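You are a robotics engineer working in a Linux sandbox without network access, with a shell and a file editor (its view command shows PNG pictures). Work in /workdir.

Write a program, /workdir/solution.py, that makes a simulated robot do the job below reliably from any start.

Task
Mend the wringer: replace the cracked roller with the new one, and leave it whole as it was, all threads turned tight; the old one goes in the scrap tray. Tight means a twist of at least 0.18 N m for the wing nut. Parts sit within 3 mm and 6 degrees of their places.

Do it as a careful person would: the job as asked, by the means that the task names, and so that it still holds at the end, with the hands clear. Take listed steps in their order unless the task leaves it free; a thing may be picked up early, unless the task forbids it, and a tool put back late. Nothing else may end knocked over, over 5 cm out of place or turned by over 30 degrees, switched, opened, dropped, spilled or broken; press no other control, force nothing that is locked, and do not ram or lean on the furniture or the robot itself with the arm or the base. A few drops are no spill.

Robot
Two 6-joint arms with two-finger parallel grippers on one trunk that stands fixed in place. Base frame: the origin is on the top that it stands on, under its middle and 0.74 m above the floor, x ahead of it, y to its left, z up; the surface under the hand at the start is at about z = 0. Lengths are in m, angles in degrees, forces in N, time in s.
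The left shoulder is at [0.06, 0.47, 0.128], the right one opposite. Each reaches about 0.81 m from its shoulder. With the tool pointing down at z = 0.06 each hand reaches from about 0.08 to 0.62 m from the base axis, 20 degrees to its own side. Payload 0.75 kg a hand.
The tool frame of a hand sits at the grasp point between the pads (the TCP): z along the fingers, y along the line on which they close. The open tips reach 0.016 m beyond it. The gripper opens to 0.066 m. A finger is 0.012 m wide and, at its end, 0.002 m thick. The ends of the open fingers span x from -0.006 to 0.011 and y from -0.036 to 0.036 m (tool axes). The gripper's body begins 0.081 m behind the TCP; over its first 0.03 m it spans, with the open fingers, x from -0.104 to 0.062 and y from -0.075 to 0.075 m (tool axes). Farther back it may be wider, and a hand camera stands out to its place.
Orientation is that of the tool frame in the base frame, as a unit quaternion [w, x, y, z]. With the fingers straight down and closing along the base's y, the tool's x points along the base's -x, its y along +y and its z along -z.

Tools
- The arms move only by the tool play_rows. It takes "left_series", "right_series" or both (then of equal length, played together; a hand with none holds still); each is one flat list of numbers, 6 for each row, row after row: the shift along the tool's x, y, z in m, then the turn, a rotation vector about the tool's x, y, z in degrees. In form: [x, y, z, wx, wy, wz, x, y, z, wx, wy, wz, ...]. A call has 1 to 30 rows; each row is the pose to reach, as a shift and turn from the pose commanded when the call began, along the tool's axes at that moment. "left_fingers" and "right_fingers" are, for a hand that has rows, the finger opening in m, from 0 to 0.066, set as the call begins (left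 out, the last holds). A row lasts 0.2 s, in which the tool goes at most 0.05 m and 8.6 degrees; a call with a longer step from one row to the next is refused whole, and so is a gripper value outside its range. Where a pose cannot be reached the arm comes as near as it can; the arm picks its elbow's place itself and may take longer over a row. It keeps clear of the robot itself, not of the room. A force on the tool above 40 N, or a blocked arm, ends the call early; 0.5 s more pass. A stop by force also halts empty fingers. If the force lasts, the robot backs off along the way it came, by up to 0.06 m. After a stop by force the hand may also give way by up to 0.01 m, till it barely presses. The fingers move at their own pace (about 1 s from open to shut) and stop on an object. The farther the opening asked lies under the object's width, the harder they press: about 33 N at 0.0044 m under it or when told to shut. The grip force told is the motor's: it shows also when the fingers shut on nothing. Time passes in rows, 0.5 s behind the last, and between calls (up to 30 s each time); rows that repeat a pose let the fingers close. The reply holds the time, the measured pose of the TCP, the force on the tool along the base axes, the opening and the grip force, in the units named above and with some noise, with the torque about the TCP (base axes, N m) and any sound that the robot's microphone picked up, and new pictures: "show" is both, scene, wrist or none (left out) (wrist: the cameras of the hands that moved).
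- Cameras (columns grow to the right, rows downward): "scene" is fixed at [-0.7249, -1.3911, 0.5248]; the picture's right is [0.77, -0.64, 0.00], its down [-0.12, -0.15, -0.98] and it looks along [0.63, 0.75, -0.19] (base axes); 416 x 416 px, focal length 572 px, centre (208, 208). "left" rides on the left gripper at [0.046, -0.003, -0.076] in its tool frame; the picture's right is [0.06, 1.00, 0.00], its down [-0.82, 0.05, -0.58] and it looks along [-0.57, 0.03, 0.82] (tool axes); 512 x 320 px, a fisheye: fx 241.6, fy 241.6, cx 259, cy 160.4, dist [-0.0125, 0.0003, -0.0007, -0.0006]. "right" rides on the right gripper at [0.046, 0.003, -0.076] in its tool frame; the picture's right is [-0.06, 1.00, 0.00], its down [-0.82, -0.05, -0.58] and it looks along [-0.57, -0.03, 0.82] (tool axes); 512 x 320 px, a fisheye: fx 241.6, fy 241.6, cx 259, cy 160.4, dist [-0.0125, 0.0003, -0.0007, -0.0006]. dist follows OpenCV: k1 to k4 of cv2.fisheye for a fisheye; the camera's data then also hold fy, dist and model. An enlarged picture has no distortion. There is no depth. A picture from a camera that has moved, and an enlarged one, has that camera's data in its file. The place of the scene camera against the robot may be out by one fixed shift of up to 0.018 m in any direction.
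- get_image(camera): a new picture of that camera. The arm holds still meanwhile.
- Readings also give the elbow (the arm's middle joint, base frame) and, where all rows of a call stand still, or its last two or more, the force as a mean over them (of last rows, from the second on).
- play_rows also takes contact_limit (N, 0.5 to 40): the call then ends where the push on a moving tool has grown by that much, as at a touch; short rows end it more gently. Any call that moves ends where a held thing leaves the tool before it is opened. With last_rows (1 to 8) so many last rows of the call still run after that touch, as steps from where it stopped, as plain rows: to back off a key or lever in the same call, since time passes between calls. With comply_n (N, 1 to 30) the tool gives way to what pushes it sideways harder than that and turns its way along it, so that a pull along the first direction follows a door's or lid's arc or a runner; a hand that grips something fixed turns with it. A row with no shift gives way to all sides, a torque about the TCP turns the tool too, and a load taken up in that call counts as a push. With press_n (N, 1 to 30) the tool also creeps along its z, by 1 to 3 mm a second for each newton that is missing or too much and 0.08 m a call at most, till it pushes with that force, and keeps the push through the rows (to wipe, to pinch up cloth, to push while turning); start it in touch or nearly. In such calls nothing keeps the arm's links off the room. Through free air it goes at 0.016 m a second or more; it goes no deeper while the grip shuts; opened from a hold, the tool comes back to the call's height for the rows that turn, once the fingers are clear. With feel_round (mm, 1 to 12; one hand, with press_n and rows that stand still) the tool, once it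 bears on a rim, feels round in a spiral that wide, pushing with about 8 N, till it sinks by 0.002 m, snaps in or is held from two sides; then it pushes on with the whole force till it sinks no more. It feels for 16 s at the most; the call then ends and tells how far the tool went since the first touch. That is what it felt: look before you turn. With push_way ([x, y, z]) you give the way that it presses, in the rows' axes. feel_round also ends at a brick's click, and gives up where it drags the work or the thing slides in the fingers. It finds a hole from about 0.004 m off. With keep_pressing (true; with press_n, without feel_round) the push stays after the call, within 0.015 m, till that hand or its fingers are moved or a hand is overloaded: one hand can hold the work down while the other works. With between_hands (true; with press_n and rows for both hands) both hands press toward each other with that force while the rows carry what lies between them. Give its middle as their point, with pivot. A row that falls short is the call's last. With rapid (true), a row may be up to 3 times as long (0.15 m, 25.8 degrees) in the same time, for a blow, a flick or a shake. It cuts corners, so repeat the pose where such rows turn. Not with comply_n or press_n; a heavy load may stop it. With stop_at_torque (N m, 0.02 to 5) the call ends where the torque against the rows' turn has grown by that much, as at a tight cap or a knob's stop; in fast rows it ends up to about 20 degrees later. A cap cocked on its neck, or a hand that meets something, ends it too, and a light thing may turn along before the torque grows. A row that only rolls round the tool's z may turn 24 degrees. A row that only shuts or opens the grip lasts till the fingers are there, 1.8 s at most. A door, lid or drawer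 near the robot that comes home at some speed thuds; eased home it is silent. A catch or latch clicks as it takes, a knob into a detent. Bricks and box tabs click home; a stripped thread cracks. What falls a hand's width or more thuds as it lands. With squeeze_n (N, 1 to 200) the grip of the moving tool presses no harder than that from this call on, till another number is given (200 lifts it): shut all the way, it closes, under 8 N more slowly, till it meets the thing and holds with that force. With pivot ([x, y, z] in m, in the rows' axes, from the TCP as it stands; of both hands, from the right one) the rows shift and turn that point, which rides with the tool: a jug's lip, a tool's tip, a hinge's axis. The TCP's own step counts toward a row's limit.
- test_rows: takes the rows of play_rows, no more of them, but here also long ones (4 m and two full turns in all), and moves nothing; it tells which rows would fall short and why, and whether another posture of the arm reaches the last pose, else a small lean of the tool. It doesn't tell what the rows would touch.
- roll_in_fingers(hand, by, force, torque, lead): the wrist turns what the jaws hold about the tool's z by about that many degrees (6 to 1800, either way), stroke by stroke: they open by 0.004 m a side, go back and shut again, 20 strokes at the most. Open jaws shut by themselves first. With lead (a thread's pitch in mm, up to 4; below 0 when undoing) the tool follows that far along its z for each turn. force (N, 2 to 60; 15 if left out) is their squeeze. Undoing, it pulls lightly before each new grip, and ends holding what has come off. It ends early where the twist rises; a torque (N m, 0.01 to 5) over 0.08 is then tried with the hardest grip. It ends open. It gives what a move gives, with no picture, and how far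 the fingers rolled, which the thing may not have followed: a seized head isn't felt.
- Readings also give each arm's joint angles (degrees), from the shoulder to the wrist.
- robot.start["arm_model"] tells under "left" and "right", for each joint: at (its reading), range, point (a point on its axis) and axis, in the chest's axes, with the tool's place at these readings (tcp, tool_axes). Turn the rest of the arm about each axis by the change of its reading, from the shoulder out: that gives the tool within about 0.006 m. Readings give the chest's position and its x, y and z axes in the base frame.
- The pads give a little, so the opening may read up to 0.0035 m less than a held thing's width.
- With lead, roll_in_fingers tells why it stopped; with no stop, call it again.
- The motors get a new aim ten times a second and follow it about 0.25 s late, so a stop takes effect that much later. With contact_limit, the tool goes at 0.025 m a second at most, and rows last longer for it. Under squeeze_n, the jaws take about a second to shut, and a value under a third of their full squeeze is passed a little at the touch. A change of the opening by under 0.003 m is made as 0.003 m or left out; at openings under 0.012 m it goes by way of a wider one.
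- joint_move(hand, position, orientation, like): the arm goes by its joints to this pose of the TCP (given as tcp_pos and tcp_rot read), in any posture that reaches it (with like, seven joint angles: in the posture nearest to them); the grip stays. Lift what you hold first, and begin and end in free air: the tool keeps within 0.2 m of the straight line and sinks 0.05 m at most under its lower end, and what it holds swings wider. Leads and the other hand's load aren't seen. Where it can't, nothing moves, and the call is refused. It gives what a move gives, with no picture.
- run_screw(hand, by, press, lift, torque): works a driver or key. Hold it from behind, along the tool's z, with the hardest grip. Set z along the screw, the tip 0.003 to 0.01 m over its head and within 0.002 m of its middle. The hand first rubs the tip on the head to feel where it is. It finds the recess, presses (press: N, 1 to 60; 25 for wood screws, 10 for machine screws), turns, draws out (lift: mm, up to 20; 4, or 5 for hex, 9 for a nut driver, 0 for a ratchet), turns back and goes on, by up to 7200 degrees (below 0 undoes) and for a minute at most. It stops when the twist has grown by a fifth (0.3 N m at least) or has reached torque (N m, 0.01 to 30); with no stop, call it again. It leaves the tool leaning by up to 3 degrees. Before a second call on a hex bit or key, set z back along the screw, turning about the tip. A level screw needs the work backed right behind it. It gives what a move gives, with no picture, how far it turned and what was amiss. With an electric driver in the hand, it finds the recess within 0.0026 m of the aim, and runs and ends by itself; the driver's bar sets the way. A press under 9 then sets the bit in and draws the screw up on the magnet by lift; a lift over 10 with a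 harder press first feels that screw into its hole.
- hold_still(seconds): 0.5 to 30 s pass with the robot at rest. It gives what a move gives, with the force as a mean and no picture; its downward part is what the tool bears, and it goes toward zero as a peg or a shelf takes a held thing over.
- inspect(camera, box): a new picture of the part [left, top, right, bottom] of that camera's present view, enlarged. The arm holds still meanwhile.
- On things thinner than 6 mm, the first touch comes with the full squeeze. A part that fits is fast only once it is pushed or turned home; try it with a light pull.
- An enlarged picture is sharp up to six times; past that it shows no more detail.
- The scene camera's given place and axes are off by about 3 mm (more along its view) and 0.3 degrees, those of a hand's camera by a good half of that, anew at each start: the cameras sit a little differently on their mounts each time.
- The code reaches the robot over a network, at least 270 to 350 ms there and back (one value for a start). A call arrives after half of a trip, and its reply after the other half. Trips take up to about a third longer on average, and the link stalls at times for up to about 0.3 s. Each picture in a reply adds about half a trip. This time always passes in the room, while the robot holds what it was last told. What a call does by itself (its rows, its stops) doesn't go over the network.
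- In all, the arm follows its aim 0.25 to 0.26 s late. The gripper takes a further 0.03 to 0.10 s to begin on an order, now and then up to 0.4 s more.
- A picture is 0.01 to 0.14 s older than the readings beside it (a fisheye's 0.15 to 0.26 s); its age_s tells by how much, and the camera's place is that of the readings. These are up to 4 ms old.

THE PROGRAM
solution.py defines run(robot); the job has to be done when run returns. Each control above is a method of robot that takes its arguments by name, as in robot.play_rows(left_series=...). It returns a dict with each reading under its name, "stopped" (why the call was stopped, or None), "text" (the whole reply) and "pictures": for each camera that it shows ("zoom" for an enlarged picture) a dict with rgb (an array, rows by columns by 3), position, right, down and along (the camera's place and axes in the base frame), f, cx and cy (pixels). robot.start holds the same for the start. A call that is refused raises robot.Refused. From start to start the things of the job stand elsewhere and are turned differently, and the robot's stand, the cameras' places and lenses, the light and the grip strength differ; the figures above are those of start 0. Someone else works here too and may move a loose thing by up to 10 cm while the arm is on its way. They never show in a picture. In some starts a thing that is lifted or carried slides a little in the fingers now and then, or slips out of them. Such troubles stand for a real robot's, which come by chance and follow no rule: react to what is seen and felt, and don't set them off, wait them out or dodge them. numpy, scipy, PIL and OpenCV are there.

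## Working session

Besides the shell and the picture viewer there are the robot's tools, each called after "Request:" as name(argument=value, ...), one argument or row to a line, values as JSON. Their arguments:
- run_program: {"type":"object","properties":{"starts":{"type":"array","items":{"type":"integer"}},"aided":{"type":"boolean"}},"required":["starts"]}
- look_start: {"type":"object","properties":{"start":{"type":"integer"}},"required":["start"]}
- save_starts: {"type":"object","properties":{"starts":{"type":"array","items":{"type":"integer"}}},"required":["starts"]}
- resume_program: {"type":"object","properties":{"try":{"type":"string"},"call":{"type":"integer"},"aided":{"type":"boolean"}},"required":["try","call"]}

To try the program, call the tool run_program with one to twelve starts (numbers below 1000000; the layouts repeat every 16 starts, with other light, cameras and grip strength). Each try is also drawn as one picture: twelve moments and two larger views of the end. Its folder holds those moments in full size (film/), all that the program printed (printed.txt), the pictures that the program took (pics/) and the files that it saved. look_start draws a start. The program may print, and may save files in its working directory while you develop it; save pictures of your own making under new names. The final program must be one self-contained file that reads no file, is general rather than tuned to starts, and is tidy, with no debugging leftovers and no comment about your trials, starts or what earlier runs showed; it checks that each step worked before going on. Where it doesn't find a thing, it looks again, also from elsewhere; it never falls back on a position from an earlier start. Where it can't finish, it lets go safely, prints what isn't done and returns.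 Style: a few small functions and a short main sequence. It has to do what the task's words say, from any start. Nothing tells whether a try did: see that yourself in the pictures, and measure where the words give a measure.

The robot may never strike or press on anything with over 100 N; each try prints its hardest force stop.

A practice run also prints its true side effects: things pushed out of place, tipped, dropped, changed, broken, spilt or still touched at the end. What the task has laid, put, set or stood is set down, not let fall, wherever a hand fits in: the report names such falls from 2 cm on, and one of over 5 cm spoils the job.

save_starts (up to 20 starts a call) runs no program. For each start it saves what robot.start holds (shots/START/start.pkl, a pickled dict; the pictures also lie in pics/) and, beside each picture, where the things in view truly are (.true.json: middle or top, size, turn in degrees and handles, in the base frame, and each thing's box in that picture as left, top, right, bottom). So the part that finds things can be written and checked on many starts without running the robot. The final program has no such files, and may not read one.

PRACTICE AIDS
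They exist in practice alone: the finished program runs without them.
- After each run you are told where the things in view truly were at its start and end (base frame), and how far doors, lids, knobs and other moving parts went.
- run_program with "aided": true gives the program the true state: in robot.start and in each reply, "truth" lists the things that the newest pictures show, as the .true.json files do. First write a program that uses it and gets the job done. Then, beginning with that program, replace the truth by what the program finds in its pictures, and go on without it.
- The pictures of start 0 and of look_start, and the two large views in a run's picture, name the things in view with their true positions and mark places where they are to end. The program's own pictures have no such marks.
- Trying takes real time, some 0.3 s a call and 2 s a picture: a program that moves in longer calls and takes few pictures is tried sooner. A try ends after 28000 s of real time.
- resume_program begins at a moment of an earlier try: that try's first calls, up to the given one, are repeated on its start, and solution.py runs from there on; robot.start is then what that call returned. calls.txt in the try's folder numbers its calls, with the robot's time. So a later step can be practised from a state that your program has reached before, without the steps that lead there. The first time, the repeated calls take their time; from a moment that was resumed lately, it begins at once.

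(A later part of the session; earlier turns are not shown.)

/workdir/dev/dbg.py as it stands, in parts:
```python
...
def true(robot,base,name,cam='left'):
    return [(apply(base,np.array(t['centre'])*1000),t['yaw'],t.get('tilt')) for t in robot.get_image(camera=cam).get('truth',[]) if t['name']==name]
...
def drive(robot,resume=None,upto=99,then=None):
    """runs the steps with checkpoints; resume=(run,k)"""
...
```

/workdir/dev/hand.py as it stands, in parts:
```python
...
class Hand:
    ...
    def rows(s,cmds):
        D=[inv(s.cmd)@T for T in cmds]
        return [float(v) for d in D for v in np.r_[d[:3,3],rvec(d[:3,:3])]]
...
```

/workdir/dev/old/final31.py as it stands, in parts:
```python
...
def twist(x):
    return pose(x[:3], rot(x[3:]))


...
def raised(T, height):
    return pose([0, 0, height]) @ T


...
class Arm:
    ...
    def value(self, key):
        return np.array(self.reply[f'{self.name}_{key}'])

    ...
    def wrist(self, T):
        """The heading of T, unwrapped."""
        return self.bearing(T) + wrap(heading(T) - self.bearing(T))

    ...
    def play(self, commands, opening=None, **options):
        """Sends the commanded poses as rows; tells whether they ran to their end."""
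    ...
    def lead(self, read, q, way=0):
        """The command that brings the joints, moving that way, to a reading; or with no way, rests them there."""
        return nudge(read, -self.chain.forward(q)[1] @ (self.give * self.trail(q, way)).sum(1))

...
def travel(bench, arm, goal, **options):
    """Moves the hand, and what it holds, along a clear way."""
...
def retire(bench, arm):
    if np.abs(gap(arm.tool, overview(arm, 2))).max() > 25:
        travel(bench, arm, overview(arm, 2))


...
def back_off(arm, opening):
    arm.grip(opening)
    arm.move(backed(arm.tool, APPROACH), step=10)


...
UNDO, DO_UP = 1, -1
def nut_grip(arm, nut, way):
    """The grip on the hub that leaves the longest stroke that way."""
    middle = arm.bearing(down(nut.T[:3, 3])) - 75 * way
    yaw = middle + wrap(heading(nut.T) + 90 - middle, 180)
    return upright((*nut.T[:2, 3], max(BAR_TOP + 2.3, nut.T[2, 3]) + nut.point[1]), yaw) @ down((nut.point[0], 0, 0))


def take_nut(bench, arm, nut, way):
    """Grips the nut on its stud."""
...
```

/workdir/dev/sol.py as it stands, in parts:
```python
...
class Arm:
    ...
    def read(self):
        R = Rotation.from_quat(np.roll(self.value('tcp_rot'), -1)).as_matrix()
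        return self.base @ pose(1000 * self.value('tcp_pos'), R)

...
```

Request:
run_program(
  starts=[1008,1009,1010,1011,1012,1013,1014,1015,1016,1017,1018,1019],
)

```text
start 1008: the program ran to its end; ended at 1768 s after 829 calls; force stops 0; side effects: none; picture: runs/032_start1008/film.png
truly, at the start (base frame, m): new roller middle [0.311, 0.174, 0.028], turned 35.0 degrees; pressure bar middle [0.31, -0.06, 0.165], turned -90.0 degrees; sprung bearing middle [0.31, 0.071, 0.13], turned -90.0 degrees; sprung bearing middle [0.31, -0.192, 0.13], turned -90.0 degrees; wing nut middle [0.31, 0.1, 0.184], turned -90.0 degrees; wing nut middle [0.31, -0.22, 0.184], turned -90.0 degrees; cracked roller middle [0.31, -0.06, 0.102], turned -90.0 degrees; scrap top [0.36, -0.39, 0.004], turned -90.0 degrees; wringer handwheel middle [0.31, -0.09, 0.057], turned to 0.0 degrees (shut 0.0, open 360.0); roller cradle middle [0.379, 0.241, 0.021], turned 1.0 degrees; wringer leaflet middle [0.587, -0.032, 0.133], turned -95.0 degrees; scrap tray middle [0.36, -0.39, 0.015], turned -90.0 degrees
truly, at the end (base frame, m): new roller middle [0.311, -0.058, 0.102], turned 90.0 degrees; pressure bar middle [0.31, -0.061, 0.165], turned -90.0 degrees; sprung bearing middle [0.309, 0.071, 0.13], turned -90.0 degrees; sprung bearing middle [0.31, -0.192, 0.13], turned -90.0 degrees; wing nut middle [0.31, 0.1, 0.184], turned -153.0 degrees; wing nut middle [0.31, -0.22, 0.184], turned -44.0 degrees; cracked roller middle [0.359, -0.389, 0.027], turned -180.0 degrees; scrap top [0.361, -0.39, 0.004], turned -90.0 degrees; scrap tray middle [0.361, -0.39, 0.015], turned -90.0 degrees; roller cradle middle [0.379, 0.241, 0.021], turned 1.0 degrees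; wringer handwheel middle [0.31, -0.09, 0.057], turned to 0.0 degrees (shut 0.0, open 360.0)
truly, parts that move: wringer handwheel turns from 0 (shut) to 360 (open) degrees: 0 at the start, 0 to 0 on the way, 0 at the end
done: finding the things
done: taking off the left wing nut
done: taking off the right wing nut
done: taking out the pressure bar
done: taking out the left bearing
done: taking out the right bearing
done: scrapping the cracked roller
done: putting in the new roller
done: putting in the left bearing
done: putting in the right bearing
done: putting in the pressure bar
done: screwing on the left wing nut
the right wing nut did not go home
done: screwing on the right wing nut
done: checking the work

start 1009: the program ran to its end; ended at 1728 s after 835 calls; force stops 0; side effects: none; picture: runs/032_start1009/film.png
truly, at the start (base frame, m): new roller middle [0.244, 0.158, 0.023], turned -180.0 degrees; pressure bar middle [0.31, -0.06, 0.165], turned -90.0 degrees; sprung bearing middle [0.31, 0.071, 0.13], turned -90.0 degrees; sprung bearing middle [0.31, -0.192, 0.13], turned -90.0 degrees; wing nut middle [0.31, 0.1, 0.184], turned -90.0 degrees; wing nut middle [0.31, -0.22, 0.184], turned -90.0 degrees; cracked roller middle [0.31, -0.06, 0.102], turned -90.0 degrees; scrap top [0.36, -0.39, 0.004], turned -90.0 degrees; wringer handwheel middle [0.31, -0.09, 0.057], turned to 0.0 degrees (shut 0.0, open 360.0); wringer leaflet middle [0.573, -0.055, 0.133], turned -93.0 degrees; roller cradle middle [0.35, 0.24, 0.021], turned 0.0 degrees; scrap tray middle [0.36, -0.39, 0.015], turned -90.0 degrees
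truly, at the end (base frame, m): new roller middle [0.31, -0.06, 0.102], turned 90.0 degrees; pressure bar middle [0.309, -0.059, 0.165], turned -90.0 degrees; sprung bearing middle [0.31, 0.071, 0.13], turned -91.0 degrees; sprung bearing middle [0.31, -0.192, 0.13], turned -89.0 degrees; wing nut middle [0.31, 0.1, 0.184], turned -138.0 degrees; wing nut middle [0.31, -0.22, 0.184], turned 124.0 degrees; cracked roller middle [0.361, -0.39, 0.027], turned -180.0 degrees; scrap top [0.36, -0.39, 0.004], turned -90.0 degrees; scrap tray middle [0.36, -0.39, 0.015], turned -90.0 degrees; roller cradle middle [0.35, 0.24, 0.021], turned 0.0 degrees; wringer handwheel middle [0.31, -0.09, 0.057], turned to 0.0 degrees (shut 0.0, open 360.0)
truly, parts that move: wringer handwheel turns from 0 (shut) to 360 (open) degrees: 0 at the start, 0 to 0 on the way, 0 at the end
done: finding the things
done: taking off the left wing nut
done: taking off the right wing nut
done: taking out the pressure bar
done: taking out the left bearing
done: taking out the right bearing
done: scrapping the cracked roller
done: putting in the new roller
done: putting in the left bearing
done: putting in the right bearing
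done: putting in the pressure bar
the thread did not take the left wing nut
done: screwing on the left wing nut
done: screwing on the right wing nut
done: checking the work

start 1010: the program ran to its end; ended at 1671 s after 810 calls; force stops 0; side effects: none; picture: runs/032_start1010/film.png
truly, at the start (base frame, m): new roller middle [0.285, 0.117, 0.028], turned -135.0 degrees; pressure bar middle [0.31, -0.11, 0.165], turned -90.0 degrees; sprung bearing middle [0.31, 0.021, 0.13], turned -90.0 degrees; sprung bearing middle [0.31, -0.242, 0.13], turned -90.0 degrees; wing nut middle [0.31, 0.05, 0.184], turned -90.0 degrees; wing nut middle [0.31, -0.27, 0.184], turned -90.0 degrees; cracked roller middle [0.31, -0.11, 0.102], turned -90.0 degrees; scrap top [0.36, -0.44, 0.004], turned -90.0 degrees; wringer handwheel middle [0.31, -0.14, 0.057], turned to 0.0 degrees (shut 0.0, open 360.0); wringer leaflet middle [0.535, -0.097, 0.133], turned -84.0 degrees; roller cradle middle [0.317, 0.201, 0.021], turned 6.0 degrees; scrap tray middle [0.36, -0.44, 0.015], turned -90.0 degrees
truly, at the end (base frame, m): new roller middle [0.309, -0.109, 0.102], turned -90.0 degrees; pressure bar middle [0.311, -0.111, 0.165], turned -90.0 degrees; sprung bearing middle [0.31, 0.022, 0.13], turned -90.0 degrees; sprung bearing middle [0.31, -0.242, 0.13], turned -89.0 degrees; wing nut middle [0.31, 0.05, 0.184], turned 36.0 degrees; wing nut middle [0.31, -0.27, 0.184], turned -66.0 degrees; cracked roller middle [0.363, -0.438, 0.027], turned 180.0 degrees; scrap top [0.361, -0.44, 0.004], turned -90.0 degrees; scrap tray middle [0.361, -0.44, 0.015], turned -90.0 degrees; roller cradle middle [0.317, 0.201, 0.021], turned 6.0 degrees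; wringer handwheel middle [0.31, -0.14, 0.057], turned to 0.0 degrees (shut 0.0, open 360.0); wringer leaflet middle [0.535, -0.097, 0.133], turned -84.0 degrees
truly, parts that move: wringer handwheel turns from 0 (shut) to 360 (open) degrees: 0 at the start, 0 to 0 on the way, 0 at the end
done: finding the things
done: taking off the left wing nut
done: taking off the right wing nut
done: taking out the pressure bar
done: taking out the left bearing
done: taking out the right bearing
done: scrapping the cracked roller
done: putting in the new roller
done: putting in the left bearing
done: putting in the right bearing
done: putting in the pressure bar
the thread did not take the left wing nut
done: screwing on the left wing nut
done: screwing on the right wing nut
done: checking the work

start 1011: the program ran to its end; ended at 1781 s after 844 calls; force stops 0; side effects: none; picture: runs/032_start1011/film.png
truly, at the start (base frame, m): new roller middle [0.259, 0.102, 0.023], turned -157.0 degrees; pressure bar middle [0.31, -0.11, 0.165], turned -90.0 degrees; sprung bearing middle [0.31, 0.022, 0.13], turned -90.0 degrees; wing nut middle [0.31, 0.05, 0.184], turned -90.0 degrees; wing nut middle [0.31, -0.27, 0.184], turned -90.0 degrees; cracked roller middle [0.31, -0.11, 0.102], turned -90.0 degrees; scrap top [0.36, -0.44, 0.004], turned -90.0 degrees; wringer handwheel middle [0.31, -0.14, 0.057], turned to 0.0 degrees (shut 0.0, open 360.0); wringer leaflet middle [0.583, -0.108, 0.133], turned -88.0 degrees; roller cradle middle [0.291, 0.218, 0.021], turned 21.0 degrees; scrap tray middle [0.36, -0.44, 0.015], turned -90.0 degrees
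truly, at the end (base frame, m): new roller middle [0.31, -0.108, 0.102], turned -90.0 degrees; pressure bar middle [0.31, -0.109, 0.165], turned -90.0 degrees; sprung bearing middle [0.31, 0.021, 0.13], turned 90.0 degrees; sprung bearing middle [0.309, -0.242, 0.13], turned -90.0 degrees; wing nut middle [0.31, 0.05, 0.184], turned 37.0 degrees; wing nut middle [0.31, -0.27, 0.184], turned -61.0 degrees; cracked roller middle [0.364, -0.439, 0.027], turned 180.0 degrees; scrap top [0.361, -0.44, 0.004], turned -90.0 degrees; scrap tray middle [0.361, -0.44, 0.015], turned -90.0 degrees; roller cradle middle [0.291, 0.218, 0.021], turned 21.0 degrees; wringer handwheel middle [0.31, -0.14, 0.057], turned to 0.0 degrees (shut 0.0, open 360.0)
truly, parts that move: wringer handwheel turns from 0 (shut) to 360 (open) degrees: 0 at the start, 0 to 0 on the way, 0 at the end
done: finding the things
the left wing nut did not stay where it was put
done: taking off the left wing nut
done: taking off the right wing nut
done: taking out the pressure bar
the left bearing has slipped out of the fingers
done: taking out the left bearing
done: taking out the right bearing
done: scrapping the cracked roller
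done: putting in the new roller
the left bearing did not go home
done: putting in the left bearing
done: putting in the right bearing
done: putting in the pressure bar
done: screwing on the left wing nut
done: screwing on the right wing nut
done: checking the work

start 1012: the program ran to its end; ended at 1843 s after 853 calls; force stops 0; side effects: none; picture: runs/032_start1012/film.png
truly, at the start (base frame, m): new roller middle [0.14, 0.133, 0.023], turned 45.0 degrees; pressure bar middle [0.26, -0.01, 0.165], turned -90.0 degrees; wing nut middle [0.26, 0.15, 0.184], turned -90.0 degrees; wing nut middle [0.26, -0.17, 0.184], turned -90.0 degrees; cracked roller middle [0.26, -0.01, 0.102], turned -90.0 degrees; scrap top [0.31, -0.34, 0.004], turned -90.0 degrees; wringer handwheel middle [0.26, -0.04, 0.057], turned to 0.0 degrees (shut 0.0, open 360.0); scrap tray middle [0.31, -0.34, 0.015], turned -90.0 degrees; roller cradle middle [0.195, 0.255, 0.021], turned 15.0 degrees; wringer leaflet middle [0.508, 0.092, 0.133], turned -79.0 degrees
truly, at the end (base frame, m): new roller middle [0.26, -0.01, 0.102], turned 90.0 degrees; pressure bar middle [0.26, -0.009, 0.165], turned -90.0 degrees; sprung bearing middle [0.26, -0.142, 0.13], turned 90.0 degrees; wing nut middle [0.26, 0.15, 0.184], turned -134.0 degrees; wing nut middle [0.26, -0.17, 0.184], turned 147.0 degrees; cracked roller middle [0.312, -0.339, 0.027], turned 0.0 degrees; scrap top [0.311, -0.34, 0.004], turned -90.0 degrees; scrap tray middle [0.311, -0.34, 0.015], turned -90.0 degrees; roller cradle middle [0.195, 0.255, 0.021], turned 15.0 degrees; wringer handwheel middle [0.26, -0.04, 0.057], turned to 0.0 degrees (shut 0.0, open 360.0); wringer leaflet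 middle [0.508, 0.092, 0.133], turned -79.0 degrees
truly, parts that move: wringer handwheel turns from 0 (shut) to 360 (open) degrees: 0 at the start, 0 to 0 on the way, 0 at the end
done: finding the things
done: taking off the left wing nut
done: taking off the right wing nut
done: taking out the pressure bar
done: taking out the left bearing
the right bearing has slipped out of the fingers
no hand can move the right bearing
the right bearing is not where it was
no hand can move the right bearing
done: taking out the right bearing
done: scrapping the cracked roller
done: putting in the new roller
done: putting in the left bearing
done: putting in the right bearing
done: putting in the pressure bar
done: screwing on the left wing nut
done: screwing on the right wing nut
done: checking the work

start 1013: the program ran to its end; ended at 1732 s after 845 calls; force stops 0; side effects: none; picture: runs/032_start1013/film.png
truly, at the start (base frame, m): new roller middle [0.396, 0.15, 0.028], turned -86.0 degrees; pressure bar middle [0.31, -0.06, 0.165], turned -90.0 degrees; sprung bearing middle [0.31, 0.071, 0.13], turned -90.0 degrees; sprung bearing middle [0.31, -0.192, 0.13], turned -90.0 degrees; wing nut middle [0.31, 0.1, 0.184], turned -90.0 degrees; wing nut middle [0.31, -0.22, 0.184], turned -90.0 degrees; cracked roller middle [0.31, -0.06, 0.102], turned -90.0 degrees; scrap top [0.36, -0.39, 0.004], turned -90.0 degrees; wringer handwheel middle [0.31, -0.09, 0.057], turned to 0.0 degrees (shut 0.0, open 360.0); wringer leaflet middle [0.53, -0.088, 0.133], turned -85.0 degrees; roller cradle middle [0.35, 0.24, 0.021], turned 0.0 degrees; scrap tray middle [0.36, -0.39, 0.015], turned -90.0 degrees
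truly, at the end (base frame, m): new roller middle [0.31, -0.06, 0.102], turned -90.0 degrees; pressure bar middle [0.309, -0.06, 0.165], turned -90.0 degrees; sprung bearing middle [0.31, 0.072, 0.13], turned -90.0 degrees; sprung bearing middle [0.31, -0.191, 0.13], turned -90.0 degrees; wing nut middle [0.31, 0.1, 0.184], turned -146.0 degrees; wing nut middle [0.31, -0.22, 0.184], turned -50.0 degrees; cracked roller middle [0.361, -0.39, 0.027], turned -180.0 degrees; scrap top [0.36, -0.39, 0.004], turned -90.0 degrees; scrap tray middle [0.36, -0.39, 0.015], turned -90.0 degrees; roller cradle middle [0.35, 0.24, 0.021], turned 0.0 degrees; wringer handwheel middle [0.31, -0.09, 0.057], turned to 0.0 degrees (shut 0.0, open 360.0); wringer leaflet middle [0.53, -0.088, 0.133], turned -85.0 degrees
truly, parts that move: wringer handwheel turns from 0 (shut) to 360 (open) degrees: 0 at the start, 0 to 0 on the way, 0 at the end
done: finding the things
the left wing nut has slipped out of the fingers
no hand can move the left wing nut
no hand can move the left wing nut
no hand can move the left wing nut
done: taking off the left wing nut
done: taking off the right wing nut
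done: taking out the pressure bar
done: taking out the left bearing
done: taking out the right bearing
done: scrapping the cracked roller
done: putting in the new roller
done: putting in the left bearing
done: putting in the right bearing
done: putting in the pressure bar
the thread did not take the left wing nut
done: screwing on the left wing nut
done: screwing on the right wing nut
done: checking the work

start 1014: the program ran to its end; ended at 1612 s after 793 calls; force stops 0; side effects: none; picture: runs/032_start1014/film.png
truly, at the start (base frame, m): new roller middle [0.228, 0.06, 0.023], turned 83.0 degrees; pressure bar middle [0.31, -0.06, 0.165], turned -90.0 degrees; wing nut middle [0.31, 0.1, 0.184], turned -90.0 degrees; wing nut middle [0.31, -0.22, 0.184], turned -90.0 degrees; cracked roller middle [0.31, -0.06, 0.102], turned -90.0 degrees; scrap top [0.36, -0.39, 0.004], turned -90.0 degrees; wringer handwheel middle [0.31, -0.09, 0.057], turned to 0.0 degrees (shut 0.0, open 360.0); scrap tray middle [0.36, -0.39, 0.015], turned -90.0 degrees; wringer leaflet middle [0.586, -0.103, 0.133], turned -95.0 degrees; roller cradle middle [0.35, 0.24, 0.021], turned 0.0 degrees
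truly, at the end (base frame, m): new roller middle [0.309, -0.061, 0.102], turned 90.0 degrees; pressure bar middle [0.309, -0.059, 0.165], turned -90.0 degrees; sprung bearing middle [0.311, 0.072, 0.13], turned -90.0 degrees; sprung bearing middle [0.31, -0.191, 0.13], turned -91.0 degrees; wing nut middle [0.31, 0.1, 0.184], turned 39.0 degrees; wing nut middle [0.31, -0.22, 0.184], turned -49.0 degrees; cracked roller middle [0.362, -0.389, 0.027], turned -180.0 degrees; scrap top [0.362, -0.389, 0.004], turned -90.0 degrees; scrap tray middle [0.362, -0.389, 0.015], turned -90.0 degrees; roller cradle middle [0.35, 0.24, 0.021], turned 0.0 degrees; wringer handwheel middle [0.31, -0.09, 0.057], turned to 0.0 degrees (shut 0.0, open 360.0)
truly, parts that move: wringer handwheel turns from 0 (shut) to 360 (open) degrees: 0 at the start, 0 to 0 on the way, 0 at the end
done: finding the things
done: taking off the left wing nut
done: taking off the right wing nut
done: taking out the pressure bar
done: taking out the left bearing
done: taking out the right bearing
done: scrapping the cracked roller
done: putting in the new roller
done: putting in the left bearing
done: putting in the right bearing
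done: putting in the pressure bar
done: screwing on the left wing nut
done: screwing on the right wing nut
done: checking the work

start 1015: the program ran to its end; ended at 1761 s after 850 calls; force stops 0; side effects: none; picture: runs/032_start1015/film.png
truly, at the start (base frame, m): new roller middle [0.154, 0.143, 0.023], turned 25.0 degrees; pressure bar middle [0.31, -0.06, 0.165], turned -90.0 degrees; sprung bearing middle [0.31, 0.071, 0.13], turned -90.0 degrees; sprung bearing middle [0.31, -0.192, 0.13], turned -90.0 degrees; wing nut middle [0.31, 0.1, 0.184], turned -90.0 degrees; wing nut middle [0.31, -0.22, 0.184], turned -90.0 degrees; cracked roller middle [0.31, -0.06, 0.102], turned -90.0 degrees; scrap top [0.36, -0.39, 0.004], turned -90.0 degrees; wringer handwheel middle [0.31, -0.09, 0.057], turned to 0.0 degrees (shut 0.0, open 360.0); roller cradle middle [0.295, 0.236, 0.021], turned -14.0 degrees; wringer leaflet middle [0.59, -0.028, 0.133], turned -95.0 degrees; scrap tray middle [0.36, -0.39, 0.015], turned -90.0 degrees
truly, at the end (base frame, m): new roller middle [0.311, -0.061, 0.102], turned -90.0 degrees; pressure bar middle [0.309, -0.06, 0.165], turned -90.0 degrees; sprung bearing middle [0.31, 0.072, 0.13], turned -91.0 degrees; sprung bearing middle [0.31, -0.192, 0.13], turned -89.0 degrees; wing nut middle [0.31, 0.1, 0.184], turned 44.0 degrees; wing nut middle [0.31, -0.22, 0.184], turned -46.0 degrees; cracked roller middle [0.362, -0.388, 0.027], turned -180.0 degrees; scrap top [0.361, -0.39, 0.004], turned -90.0 degrees; scrap tray middle [0.361, -0.39, 0.015], turned -90.0 degrees; roller cradle middle [0.295, 0.236, 0.021], turned -14.0 degrees; wringer handwheel middle [0.31, -0.09,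 0.057], turned to 0.0 degrees (shut 0.0, open 360.0)
truly, parts that move: wringer handwheel turns from 0 (shut) to 360 (open) degrees: 0 at the start, 0 to 0 on the way, 0 at the end
done: finding the things
done: taking off the left wing nut
done: taking off the right wing nut
done: taking out the pressure bar
done: taking out the left bearing
done: taking out the right bearing
done: scrapping the cracked roller
done: putting in the new roller
done: putting in the left bearing
done: putting in the right bearing
done: putting in the pressure bar
the left wing nut is not where it was
the left wing nut did not go home
done: screwing on the left wing nut
done: screwing on the right wing nut
done: checking the work

start 1016: the program ran to its end; ended at 1748 s after 818 calls; force stops 0; side effects: none; picture: runs/032_start1016/film.png
truly, at the start (base frame, m): new roller middle [0.224, 0.183, 0.031], turned -129.0 degrees; pressure bar middle [0.31, -0.06, 0.165], turned -90.0 degrees; sprung bearing middle [0.31, 0.071, 0.13], turned -90.0 degrees; sprung bearing middle [0.31, -0.192, 0.13], turned -90.0 degrees; wing nut middle [0.31, 0.1, 0.184], turned -90.0 degrees; wing nut middle [0.31, -0.22, 0.184], turned -90.0 degrees; cracked roller middle [0.31, -0.06, 0.102], turned -90.0 degrees; scrap top [0.36, -0.39, 0.004], turned -90.0 degrees; wringer handwheel middle [0.31, -0.09, 0.057], turned to 0.0 degrees (shut 0.0, open 360.0); wringer leaflet middle [0.576, -0.046, 0.133], turned -96.0 degrees; roller cradle middle [0.263, 0.212, 0.021], turned -5.0 degrees; scrap tray middle [0.36, -0.39, 0.015], turned -90.0 degrees
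truly, at the end (base frame, m): new roller middle [0.309, -0.059, 0.102], turned -90.0 degrees; pressure bar middle [0.31, -0.059, 0.165], turned -90.0 degrees; sprung bearing middle [0.311, 0.072, 0.13], turned -91.0 degrees; sprung bearing middle [0.311, -0.192, 0.13], turned -90.0 degrees; wing nut middle [0.31, 0.1, 0.184], turned -135.0 degrees; wing nut middle [0.31, -0.22, 0.184], turned -44.0 degrees; cracked roller middle [0.364, -0.389, 0.027], turned 0.0 degrees; scrap top [0.362, -0.389, 0.004], turned -90.0 degrees; scrap tray middle [0.362, -0.389, 0.015], turned -90.0 degrees; roller cradle middle [0.263, 0.212, 0.021], turned -5.0 degrees; wringer handwheel middle [0.31, -0.09, 0.057], turned to 0.0 degrees (shut 0.0, open 360.0)
truly, parts that move: wringer handwheel turns from 0 (shut) to 360 (open) degrees: 0 at the start, 0 to 0 on the way, 0 at the end
done: finding the things
done: taking off the left wing nut
done: taking off the right wing nut
done: taking out the pressure bar
done: taking out the left bearing
done: taking out the right bearing
done: scrapping the cracked roller
done: putting in the new roller
done: putting in the left bearing
the right bearing did not go home
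done: putting in the right bearing
done: putting in the pressure bar
done: screwing on the left wing nut
done: screwing on the right wing nut
done: checking the work

start 1017: the program ran to its end; ended at 1718 s after 853 calls; force stops 0; side effects: none; picture: runs/032_start1017/film.png
truly, at the start (base frame, m): new roller middle [0.232, 0.054, 0.023], turned 86.0 degrees; pressure bar middle [0.31, -0.06, 0.165], turned -90.0 degrees; sprung bearing middle [0.31, 0.071, 0.13], turned -90.0 degrees; sprung bearing middle [0.31, -0.192, 0.13], turned -90.0 degrees; wing nut middle [0.31, 0.1, 0.184], turned -90.0 degrees; wing nut middle [0.31, -0.22, 0.184], turned -90.0 degrees; cracked roller middle [0.31, -0.06, 0.102], turned -90.0 degrees; scrap top [0.36, -0.39, 0.004], turned -90.0 degrees; wringer handwheel middle [0.31, -0.09, 0.057], turned to 0.0 degrees (shut 0.0, open 360.0); wringer leaflet middle [0.509, -0.089, 0.133], turned -92.0 degrees; roller cradle middle [0.35, 0.24, 0.021], turned 0.0 degrees; scrap tray middle [0.36, -0.39, 0.015], turned -90.0 degrees
truly, at the end (base frame, m): new roller middle [0.31, -0.062, 0.102], turned 90.0 degrees; pressure bar middle [0.309, -0.06, 0.165], turned -90.0 degrees; sprung bearing middle [0.31, 0.071, 0.13], turned -90.0 degrees; sprung bearing middle [0.31, -0.192, 0.13], turned -90.0 degrees; wing nut middle [0.31, 0.1, 0.184], turned -142.0 degrees; wing nut middle [0.31, -0.22, 0.184], turned -50.0 degrees; cracked roller middle [0.363, -0.389, 0.027], turned -180.0 degrees; scrap top [0.36, -0.39, 0.004], turned -90.0 degrees; scrap tray middle [0.36, -0.39, 0.015], turned -90.0 degrees; roller cradle middle [0.35, 0.24, 0.021], turned 0.0 degrees; wringer handwheel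 middle [0.31, -0.09, 0.057], turned to 0.0 degrees (shut 0.0, open 360.0); wringer leaflet middle [0.509, -0.089, 0.133], turned -92.0 degrees
truly, parts that move: wringer handwheel turns from 0 (shut) to 360 (open) degrees: 0 at the start, 0 to 0 on the way, 0 at the end
done: finding the things
the left hand was stopped on its way
the left wing nut did not stay where it was put
done: taking off the left wing nut
done: taking off the right wing nut
done: taking out the pressure bar
done: taking out the left bearing
done: taking out the right bearing
done: scrapping the cracked roller
the new roller has slipped out of the fingers
done: putting in the new roller
done: putting in the left bearing
done: putting in the right bearing
done: putting in the pressure bar
done: screwing on the left wing nut
done: screwing on the right wing nut
done: checking the work

start 1018: the program ran to its end; ended at 1729 s after 852 calls; force stops 0; side effects: none; picture: runs/032_start1018/film.png
truly, at the start (base frame, m): new roller middle [0.289, 0.228, 0.029], turned 122.0 degrees; pressure bar middle [0.31, -0.06, 0.165], turned -90.0 degrees; sprung bearing middle [0.31, 0.072, 0.13], turned -90.0 degrees; sprung bearing middle [0.31, -0.192, 0.13], turned -90.0 degrees; wing nut middle [0.31, 0.1, 0.184], turned -90.0 degrees; wing nut middle [0.31, -0.22, 0.184], turned -90.0 degrees; cracked roller middle [0.31, -0.06, 0.102], turned -90.0 degrees; scrap top [0.36, -0.39, 0.004], turned -90.0 degrees; wringer handwheel middle [0.31, -0.09, 0.057], turned to 0.0 degrees (shut 0.0, open 360.0); roller cradle middle [0.321, 0.277, 0.021], turned -2.0 degrees; wringer leaflet middle [0.565, -0.039, 0.133], turned -98.0 degrees; scrap tray middle [0.36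, -0.39, 0.015], turned -90.0 degrees
truly, at the end (base frame, m): new roller middle [0.31, -0.058, 0.102], turned -90.0 degrees; pressure bar middle [0.31, -0.059, 0.165], turned -90.0 degrees; sprung bearing middle [0.31, 0.072, 0.13], turned -90.0 degrees; sprung bearing middle [0.31, -0.191, 0.13], turned -92.0 degrees; wing nut middle [0.31, 0.1, 0.184], turned 44.0 degrees; wing nut middle [0.31, -0.22, 0.184], turned 132.0 degrees; cracked roller middle [0.361, -0.389, 0.027], turned -180.0 degrees; scrap top [0.362, -0.389, 0.004], turned -90.0 degrees; scrap tray middle [0.362, -0.389, 0.015], turned -90.0 degrees; roller cradle middle [0.321, 0.277, 0.021], turned -2.0 degrees; wringer handwheel middle [0.31, -0.09, 0.057], turned to 0.0 degrees (shut 0.0, open 360.0)
truly, parts that move: wringer handwheel turns from 0 (shut) to 360 (open) degrees: 0 at the start, 0 to 0 on the way, 0 at the end
done: finding the things
done: taking off the left wing nut
done: taking off the right wing nut
done: taking out the pressure bar
done: taking out the left bearing
done: taking out the right bearing
done: scrapping the cracked roller
done: putting in the new roller
the left bearing did not go home
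done: putting in the left bearing
done: putting in the right bearing
the pressure bar did not go home
done: putting in the pressure bar
done: screwing on the left wing nut
done: screwing on the right wing nut
done: checking the work

start 1019: the program ran to its end; ended at 1703 s after 826 calls; force stops 0; side effects: none; picture: runs/032_start1019/film.png
truly, at the start (base frame, m): new roller middle [0.226, 0.201, 0.031], turned -33.0 degrees; pressure bar middle [0.31, -0.11, 0.165], turned -90.0 degrees; sprung bearing middle [0.31, 0.021, 0.13], turned -90.0 degrees; sprung bearing middle [0.31, -0.242, 0.13], turned -90.0 degrees; wing nut middle [0.31, 0.05, 0.184], turned -90.0 degrees; wing nut middle [0.31, -0.27, 0.184], turned -90.0 degrees; cracked roller middle [0.31, -0.11, 0.102], turned -90.0 degrees; scrap top [0.36, -0.44, 0.004], turned -90.0 degrees; wringer handwheel middle [0.31, -0.14, 0.057], turned to 0.0 degrees (shut 0.0, open 360.0); wringer leaflet middle [0.492, -0.12, 0.133], turned -91.0 degrees; scrap tray middle [0.36, -0.44, 0.015], turned -90.0 degrees; roller cradle middle [0.28, 0.219, 0.021], turned 11.0 degrees
truly, at the end (base frame, m): new roller middle [0.309, -0.108, 0.102], turned -90.0 degrees; pressure bar middle [0.309, -0.109, 0.165], turned -90.0 degrees; sprung bearing middle [0.31, 0.022, 0.13], turned -90.0 degrees; sprung bearing middle [0.31, -0.241, 0.13], turned -91.0 degrees; wing nut middle [0.31, 0.05, 0.184], turned 35.0 degrees; wing nut middle [0.31, -0.27, 0.184], turned 126.0 degrees; cracked roller middle [0.366, -0.44, 0.027], turned -179.0 degrees; scrap top [0.36, -0.44, 0.004], turned -90.0 degrees; scrap tray middle [0.36, -0.44, 0.015], turned -90.0 degrees; roller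 cradle middle [0.28, 0.22, 0.021], turned 11.0 degrees; wringer handwheel middle [0.31, -0.14, 0.057], turned to 0.0 degrees (shut 0.0, open 360.0); wringer leaflet middle [0.492, -0.12, 0.133], turned -91.0 degrees
truly, parts that move: wringer handwheel turns from 0 (shut) to 360 (open) degrees: 0 at the start, 0 to 0 on the way, 0 at the end
done: finding the things
done: taking off the left wing nut
done: taking off the right wing nut
done: taking out the pressure bar
done: taking out the left bearing
done: taking out the right bearing
done: scrapping the cracked roller
done: putting in the new roller
the left bearing did not go home
done: putting in the left bearing
done: putting in the right bearing
done: putting in the pressure bar
done: screwing on the left wing nut
done: screwing on the right wing nut
done: checking the work
```

```bash
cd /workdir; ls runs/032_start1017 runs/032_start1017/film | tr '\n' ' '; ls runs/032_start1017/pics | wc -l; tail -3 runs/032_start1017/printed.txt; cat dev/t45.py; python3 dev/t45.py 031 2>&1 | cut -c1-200
```

```text
runs/032_start1017: calls.txt film film.png pics printed.txt solution.py  runs/032_start1017/film: 00_0s.png 01_59s.png 02_117s.png 03_188s.png 04_260s.png 05_414s.png 06_575s.png 07_848s.png 08_992s.png 09_1225s.png 10_1431s.png 11_1718s.png 366
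done: screwing on the left wing nut
done: screwing on the right wing nut
done: checking the work
import glob,re,sys,numpy as np
from rec import load
for d in sorted(sum((glob.glob('/workdir/runs/'+g+'*') for g in sys.argv[1:]),[])):
    t=open(d+'/detail.txt').read()
    if '## 8' not in t: continue
    s=t.split('## 7')[1].split('## 8')[0]; num=lambda x:np.array(re.findall(r'-?\d+\.?\d*',x),float)
    tail=s[s.rfind('set down new'):].splitlines() if 'set down new' in s else ['[0 0]']
    sd=num(tail[0].split('[')[1])[1]; rel=[num(l.split('[')[1]) for l in tail if 'fit new' in l]
    fin=[num(l.split('[')[1])[:2].round(1).tolist() for l in t.splitlines() if 'final new' in l]
    L=load(d,False); o=[x for x in L[0]['r']['truth'] if x['name']=='cracked roller'][0]['centre']; seq=[]
    for e in L:
        for x in e['r'].get('truth',[]):
            if x['name']=='new roller' and abs(x['centre'][2]-.102)<.002:
                v=(np.subtract(x['centre'],o)*1000)[:2].round().astype(int).tolist()
                if not seq or seq[-1][1]!=v: seq.append((e['n'],v))
    print(d[-11:],'set %.1f'%sd,'release',[(round(r[1],1),r[6]) for r in rel][:1],'final',fin,'true',seq[-4:])
31_start100 set -0.3 release [(np.float64(0.4), np.float64(0.99))] final [] true [(417, [0, 0])]
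31_start101 set -0.3 release [(np.float64(-0.0), np.float64(0.99))] final [] true [(432, [1, 1]), (433, [1, 0]), (438, [0, 0])]
31_start103 set 0.9 release [(np.float64(0.0), np.float64(0.77))] final [] true [(428, [1, 1]), (439, [1, -1])]
31_start107 set -0.3 release [(np.float64(1.2), np.float64(0.9))] final [] true [(431, [1, 0]), (432, [0, 0]), (433, [1, 0]), (436, [0, 0])]
31_start109 set -0.9 release [(np.float64(1.1), np.float64(1.0))] final [] true [(431, [1, -1]), (436, [1, 0]), (437, [1, -1])]
31_start110 set -1.6 release [(np.float64(-0.1), np.float64(0.89))] final [] true [(450, [-1, 1])]
31_start111 set -1.0 release [(np.float64(0.8), np.float64(0.99))] final [] true [(420, [1, 0]), (434, [0, 0])]
031_start98 set 0.7 release [(np.float64(0.8), np.float64(1.0))] final [] true [(435, [-1, 2]), (436, [0, 0]), (444, [0, 1]), (445, [-1, 1])]
```

View /workdir/runs/032_start1017/film.png

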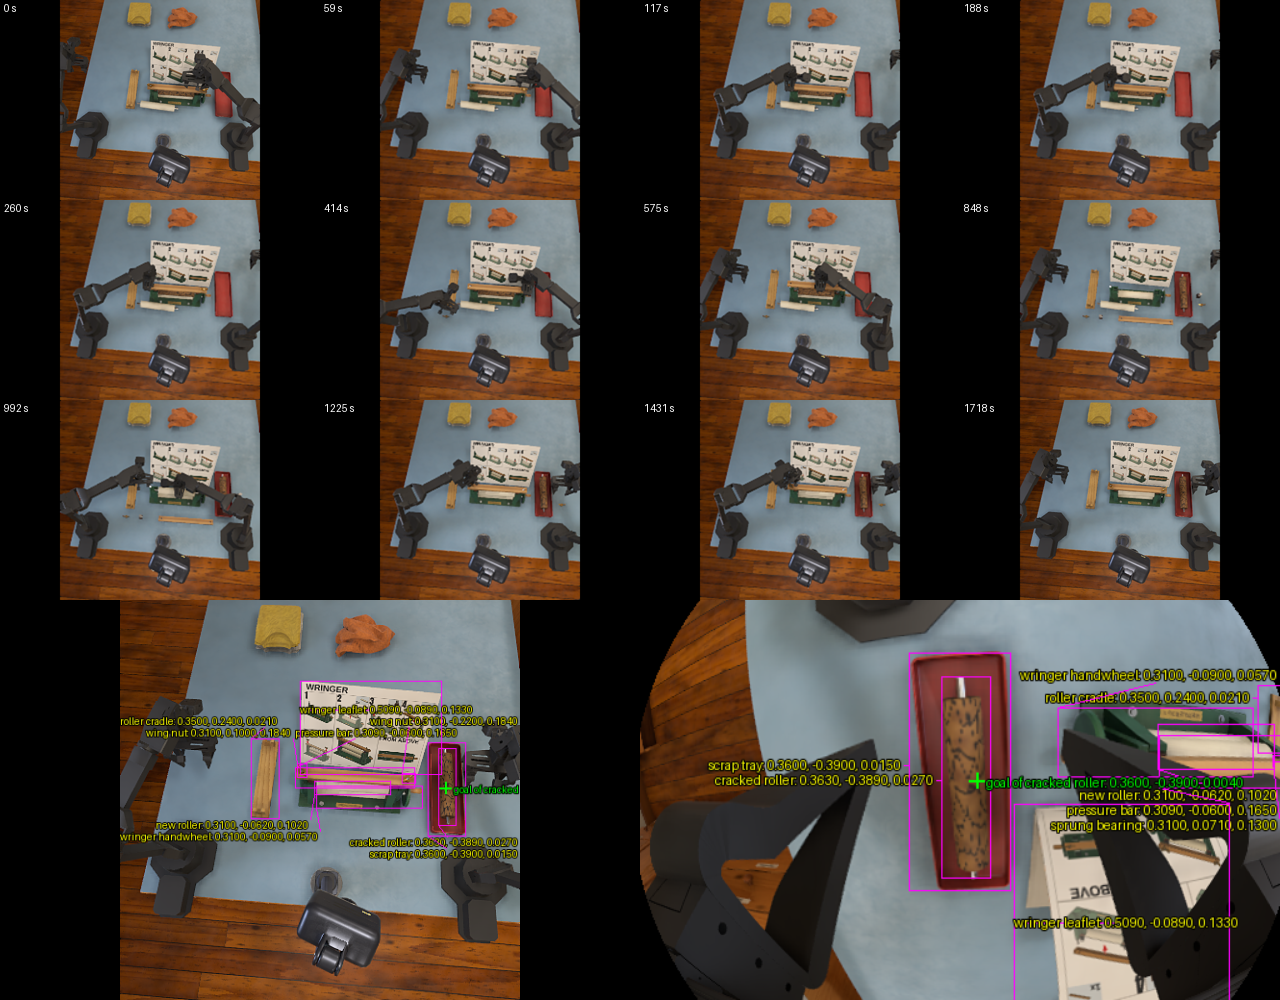

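```bash
cd /workdir; cat > dev/t49.py <<'E'
import glob,re,sys,numpy as np
for d in sorted(sum((glob.glob('/workdir/runs/'+g+'*') for g in sys.argv[1:]),[])):
    t=open(d+'/detail.txt').read()
    if '## 13' not in t: continue
    out=[]
    for k in (11,12):
        s=t.split('## %d'%k)[1].split('## %d'%(k+1))[0]
        S=[(int(a),float(b.split()[2])) for a,b in re.findall(r'stroke (-?\d+) \[(.*?)\]',s)]
        out.append('free %.2f last %s'%(np.median([b for a,b in S[-7:-3]]),S[-3:]))
    print(d[-11:],' | '.join(out))
E
python3 dev/t49.py 031 028 027; cd dev; python3 t45.py 028 027 026 2>&1 | sed 's/np.float64//g' | awk '{print $1, $NF==""?"":$(NF-1) $NF}' | paste - - - - - | cut -c1-200
```

```text
027_start65 free 0.07 last [(-180, 0.12), (-35, -0.11), (-27, 0.0)] | free 0.08 last [(-179, 0.06), (-44, -0.18), (-28, -0.15)]
027_start66 free 0.11 last [(-179, 0.08), (-48, -0.12), (-31, -0.06)] | free 0.10 last [(-180, 0.1), (-56, -0.13), (-33, -0.08)]
027_start68 free 0.09 last [(-179, 0.17), (-34, -0.1), (-28, -0.04)] | free 0.10 last [(-179, 0.1), (-42, -0.1), (-31, -0.06)]
027_start69 free 0.11 last [(-179, 0.1), (-38, -0.05), (-31, -0.09)] | free 0.10 last [(-180, 0.11), (-43, -0.05), (-29, -0.04)]
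027_start70 free 0.11 last [(-179, 0.13), (-47, -0.09), (-31, -0.11)] | free 0.08 last [(-180, 0.06), (-83, -0.09), (-31, -0.05)]
027_start72 free 0.10 last [(-179, 0.07), (-36, -0.11), (-29, -0.07)] | free 0.11 last [(-179, 0.08), (-79, -0.04), (-33, -0.1)]
027_start75 free 0.09 last [(-179, 0.1), (-35, -0.16), (-26, 0.02)] | free 0.08 last [(-180, 0.08), (-47, -0.09), (-28, -0.06)]
027_start76 free 0.08 last [(-179, 0.16), (-36, -0.05), (-29, -0.09)] | free 0.07 last [(-180, 0.08), (-43, -0.03), (-29, -0.11)]
027_start77 free 0.09 last [(-180, 0.08), (-42, -0.15), (-28, -0.13)] | free 0.10 last [(-179, 0.09), (-46, -0.18), (-29, -0.05)]
027_start78 free 0.11 last [(-179, 0.07), (-62, -0.11), (-37, -0.14)] | free 0.11 last [(-179, 0.2), (-48, -0.1), (-36, -0.14)]
027_start79 free 0.09 last [(-179, 0.07), (-49, -0.1), (-36, -0.1)] | free 0.11 last [(-179, 0.12), (-67, -0.07), (-34, -0.07)]
31_start100 free 0.10 last [(-179, 0.1), (-36, -0.07), (-37, -0.12)] | free 0.10 last [(-180, 0.07), (-45, -0.11), (-30, -0.1)]
31_start101 free 0.10 last [(-179, 0.15), (-46, -0.09), (-37, -0.1)] | free 0.09 last [(-179, 0.09), (-56, -0.22), (-38, -0.1)]
31_start103 free 0.10 last [(-180, 0.1), (-38, -0.07), (-38, -0.12)] | free 0.08 last [(-180, 0.12), (-56, -0.1), (-32, -0.03)]
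31_start107 free 0.09 last [(-180, 0.1), (-50, -0.11), (-27, -0.03)] | free 0.08 last [(-179, 0.09), (-42, -0.15), (-30, -0.15)]
31_start109 free 0.08 last [(-179, 0.14), (-36, -0.12), (-29, -0.04)] | free 0.11 last [(-179, 0.12), (-49, 0.0), (-27, -0.04)]
31_start110 free 0.12 last [(-179, 0.18), (-34, -0.06), (-37, -0.09)] | free 0.08 last [(-180, 0.13), (-44, -0.09), (-36, -0.1)]
31_start111 free 0.09 last [(-180, 0.09), (-50, -0.19), (-28, -0.08)] | free 0.09 last [(-179, 0.11), (-57, -0.18), (-28, -0.04)]
031_start98 free 0.10 last [(-179, 0.11), (-34, -0.15), (-31, -0.05)] | free 0.12 last [(-179, 0.14), (-54, -0.1), (-30, -0.08)]
026_start34 [0,0])]	026_start35 [0,0])]	026_start39 [1,1])]	026_start41 [0,1])]	026_start45 [0,0])]
026_start46 [0,0])]	026_start48 [0,0])]	026_start52 [1,-2])]	026_start58 [0,-1])]	026_start59 [1,0])]
026_start60 [0,-1])]	027_start64 [0,-1])]	027_start65 [1,-1])]	027_start66 [0,-2])]	027_start68 [0,0])]
027_start69 [1,-3])]	027_start70 [0,0])]	027_start72 [0,0])]	027_start75 [1,1])]	027_start76 [1,1])]
027_start77 [0,-1])]	027_start78 [1,-1])]	027_start79 [-1,0])]		
```

```bash
cd /workdir; cat > dev/exp18.py <<'E'
from dbg import *
def twist_test(b):
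    for arm,nut in zip(b.arms,b.nuts):
        travel(b,arm,raised(nut_grip(arm,nut,DO_UP),30),opening=60)
        take_nut(b,arm,nut,DO_UP)
        start=arm.command; w=arm.wrist(arm.tool); rows=[]
        for a in range(0,60,4):
            arm.play([start@twist([0,0,0,0,0,a])]*3)
            tq=arm.value('wrist_torque')[2]
            t=min(true(arm.robot,arm.base,'wing nut',arm.name) or [(np.zeros(3),None)],key=lambda t:norm(t[0]-nut.T[:3,3]))
            rows.append('%d:%.2f:%s'%(w-arm.wrist(arm.tool),tq,t[1]))
            if tq>.6: break
        print('  TW',nut.name,' '.join(rows))
        arm.play([arm.lead(arm.read,arm.q)]); back_off(arm,60); retire(b,arm)
E
cat > solution.py <<'E'
import sys; sys.path.insert(0,'/workdir/dev')
from exp18 import *
def run(robot):
    drive(robot,then=twist_test)
E
```

```text
(no output)
```

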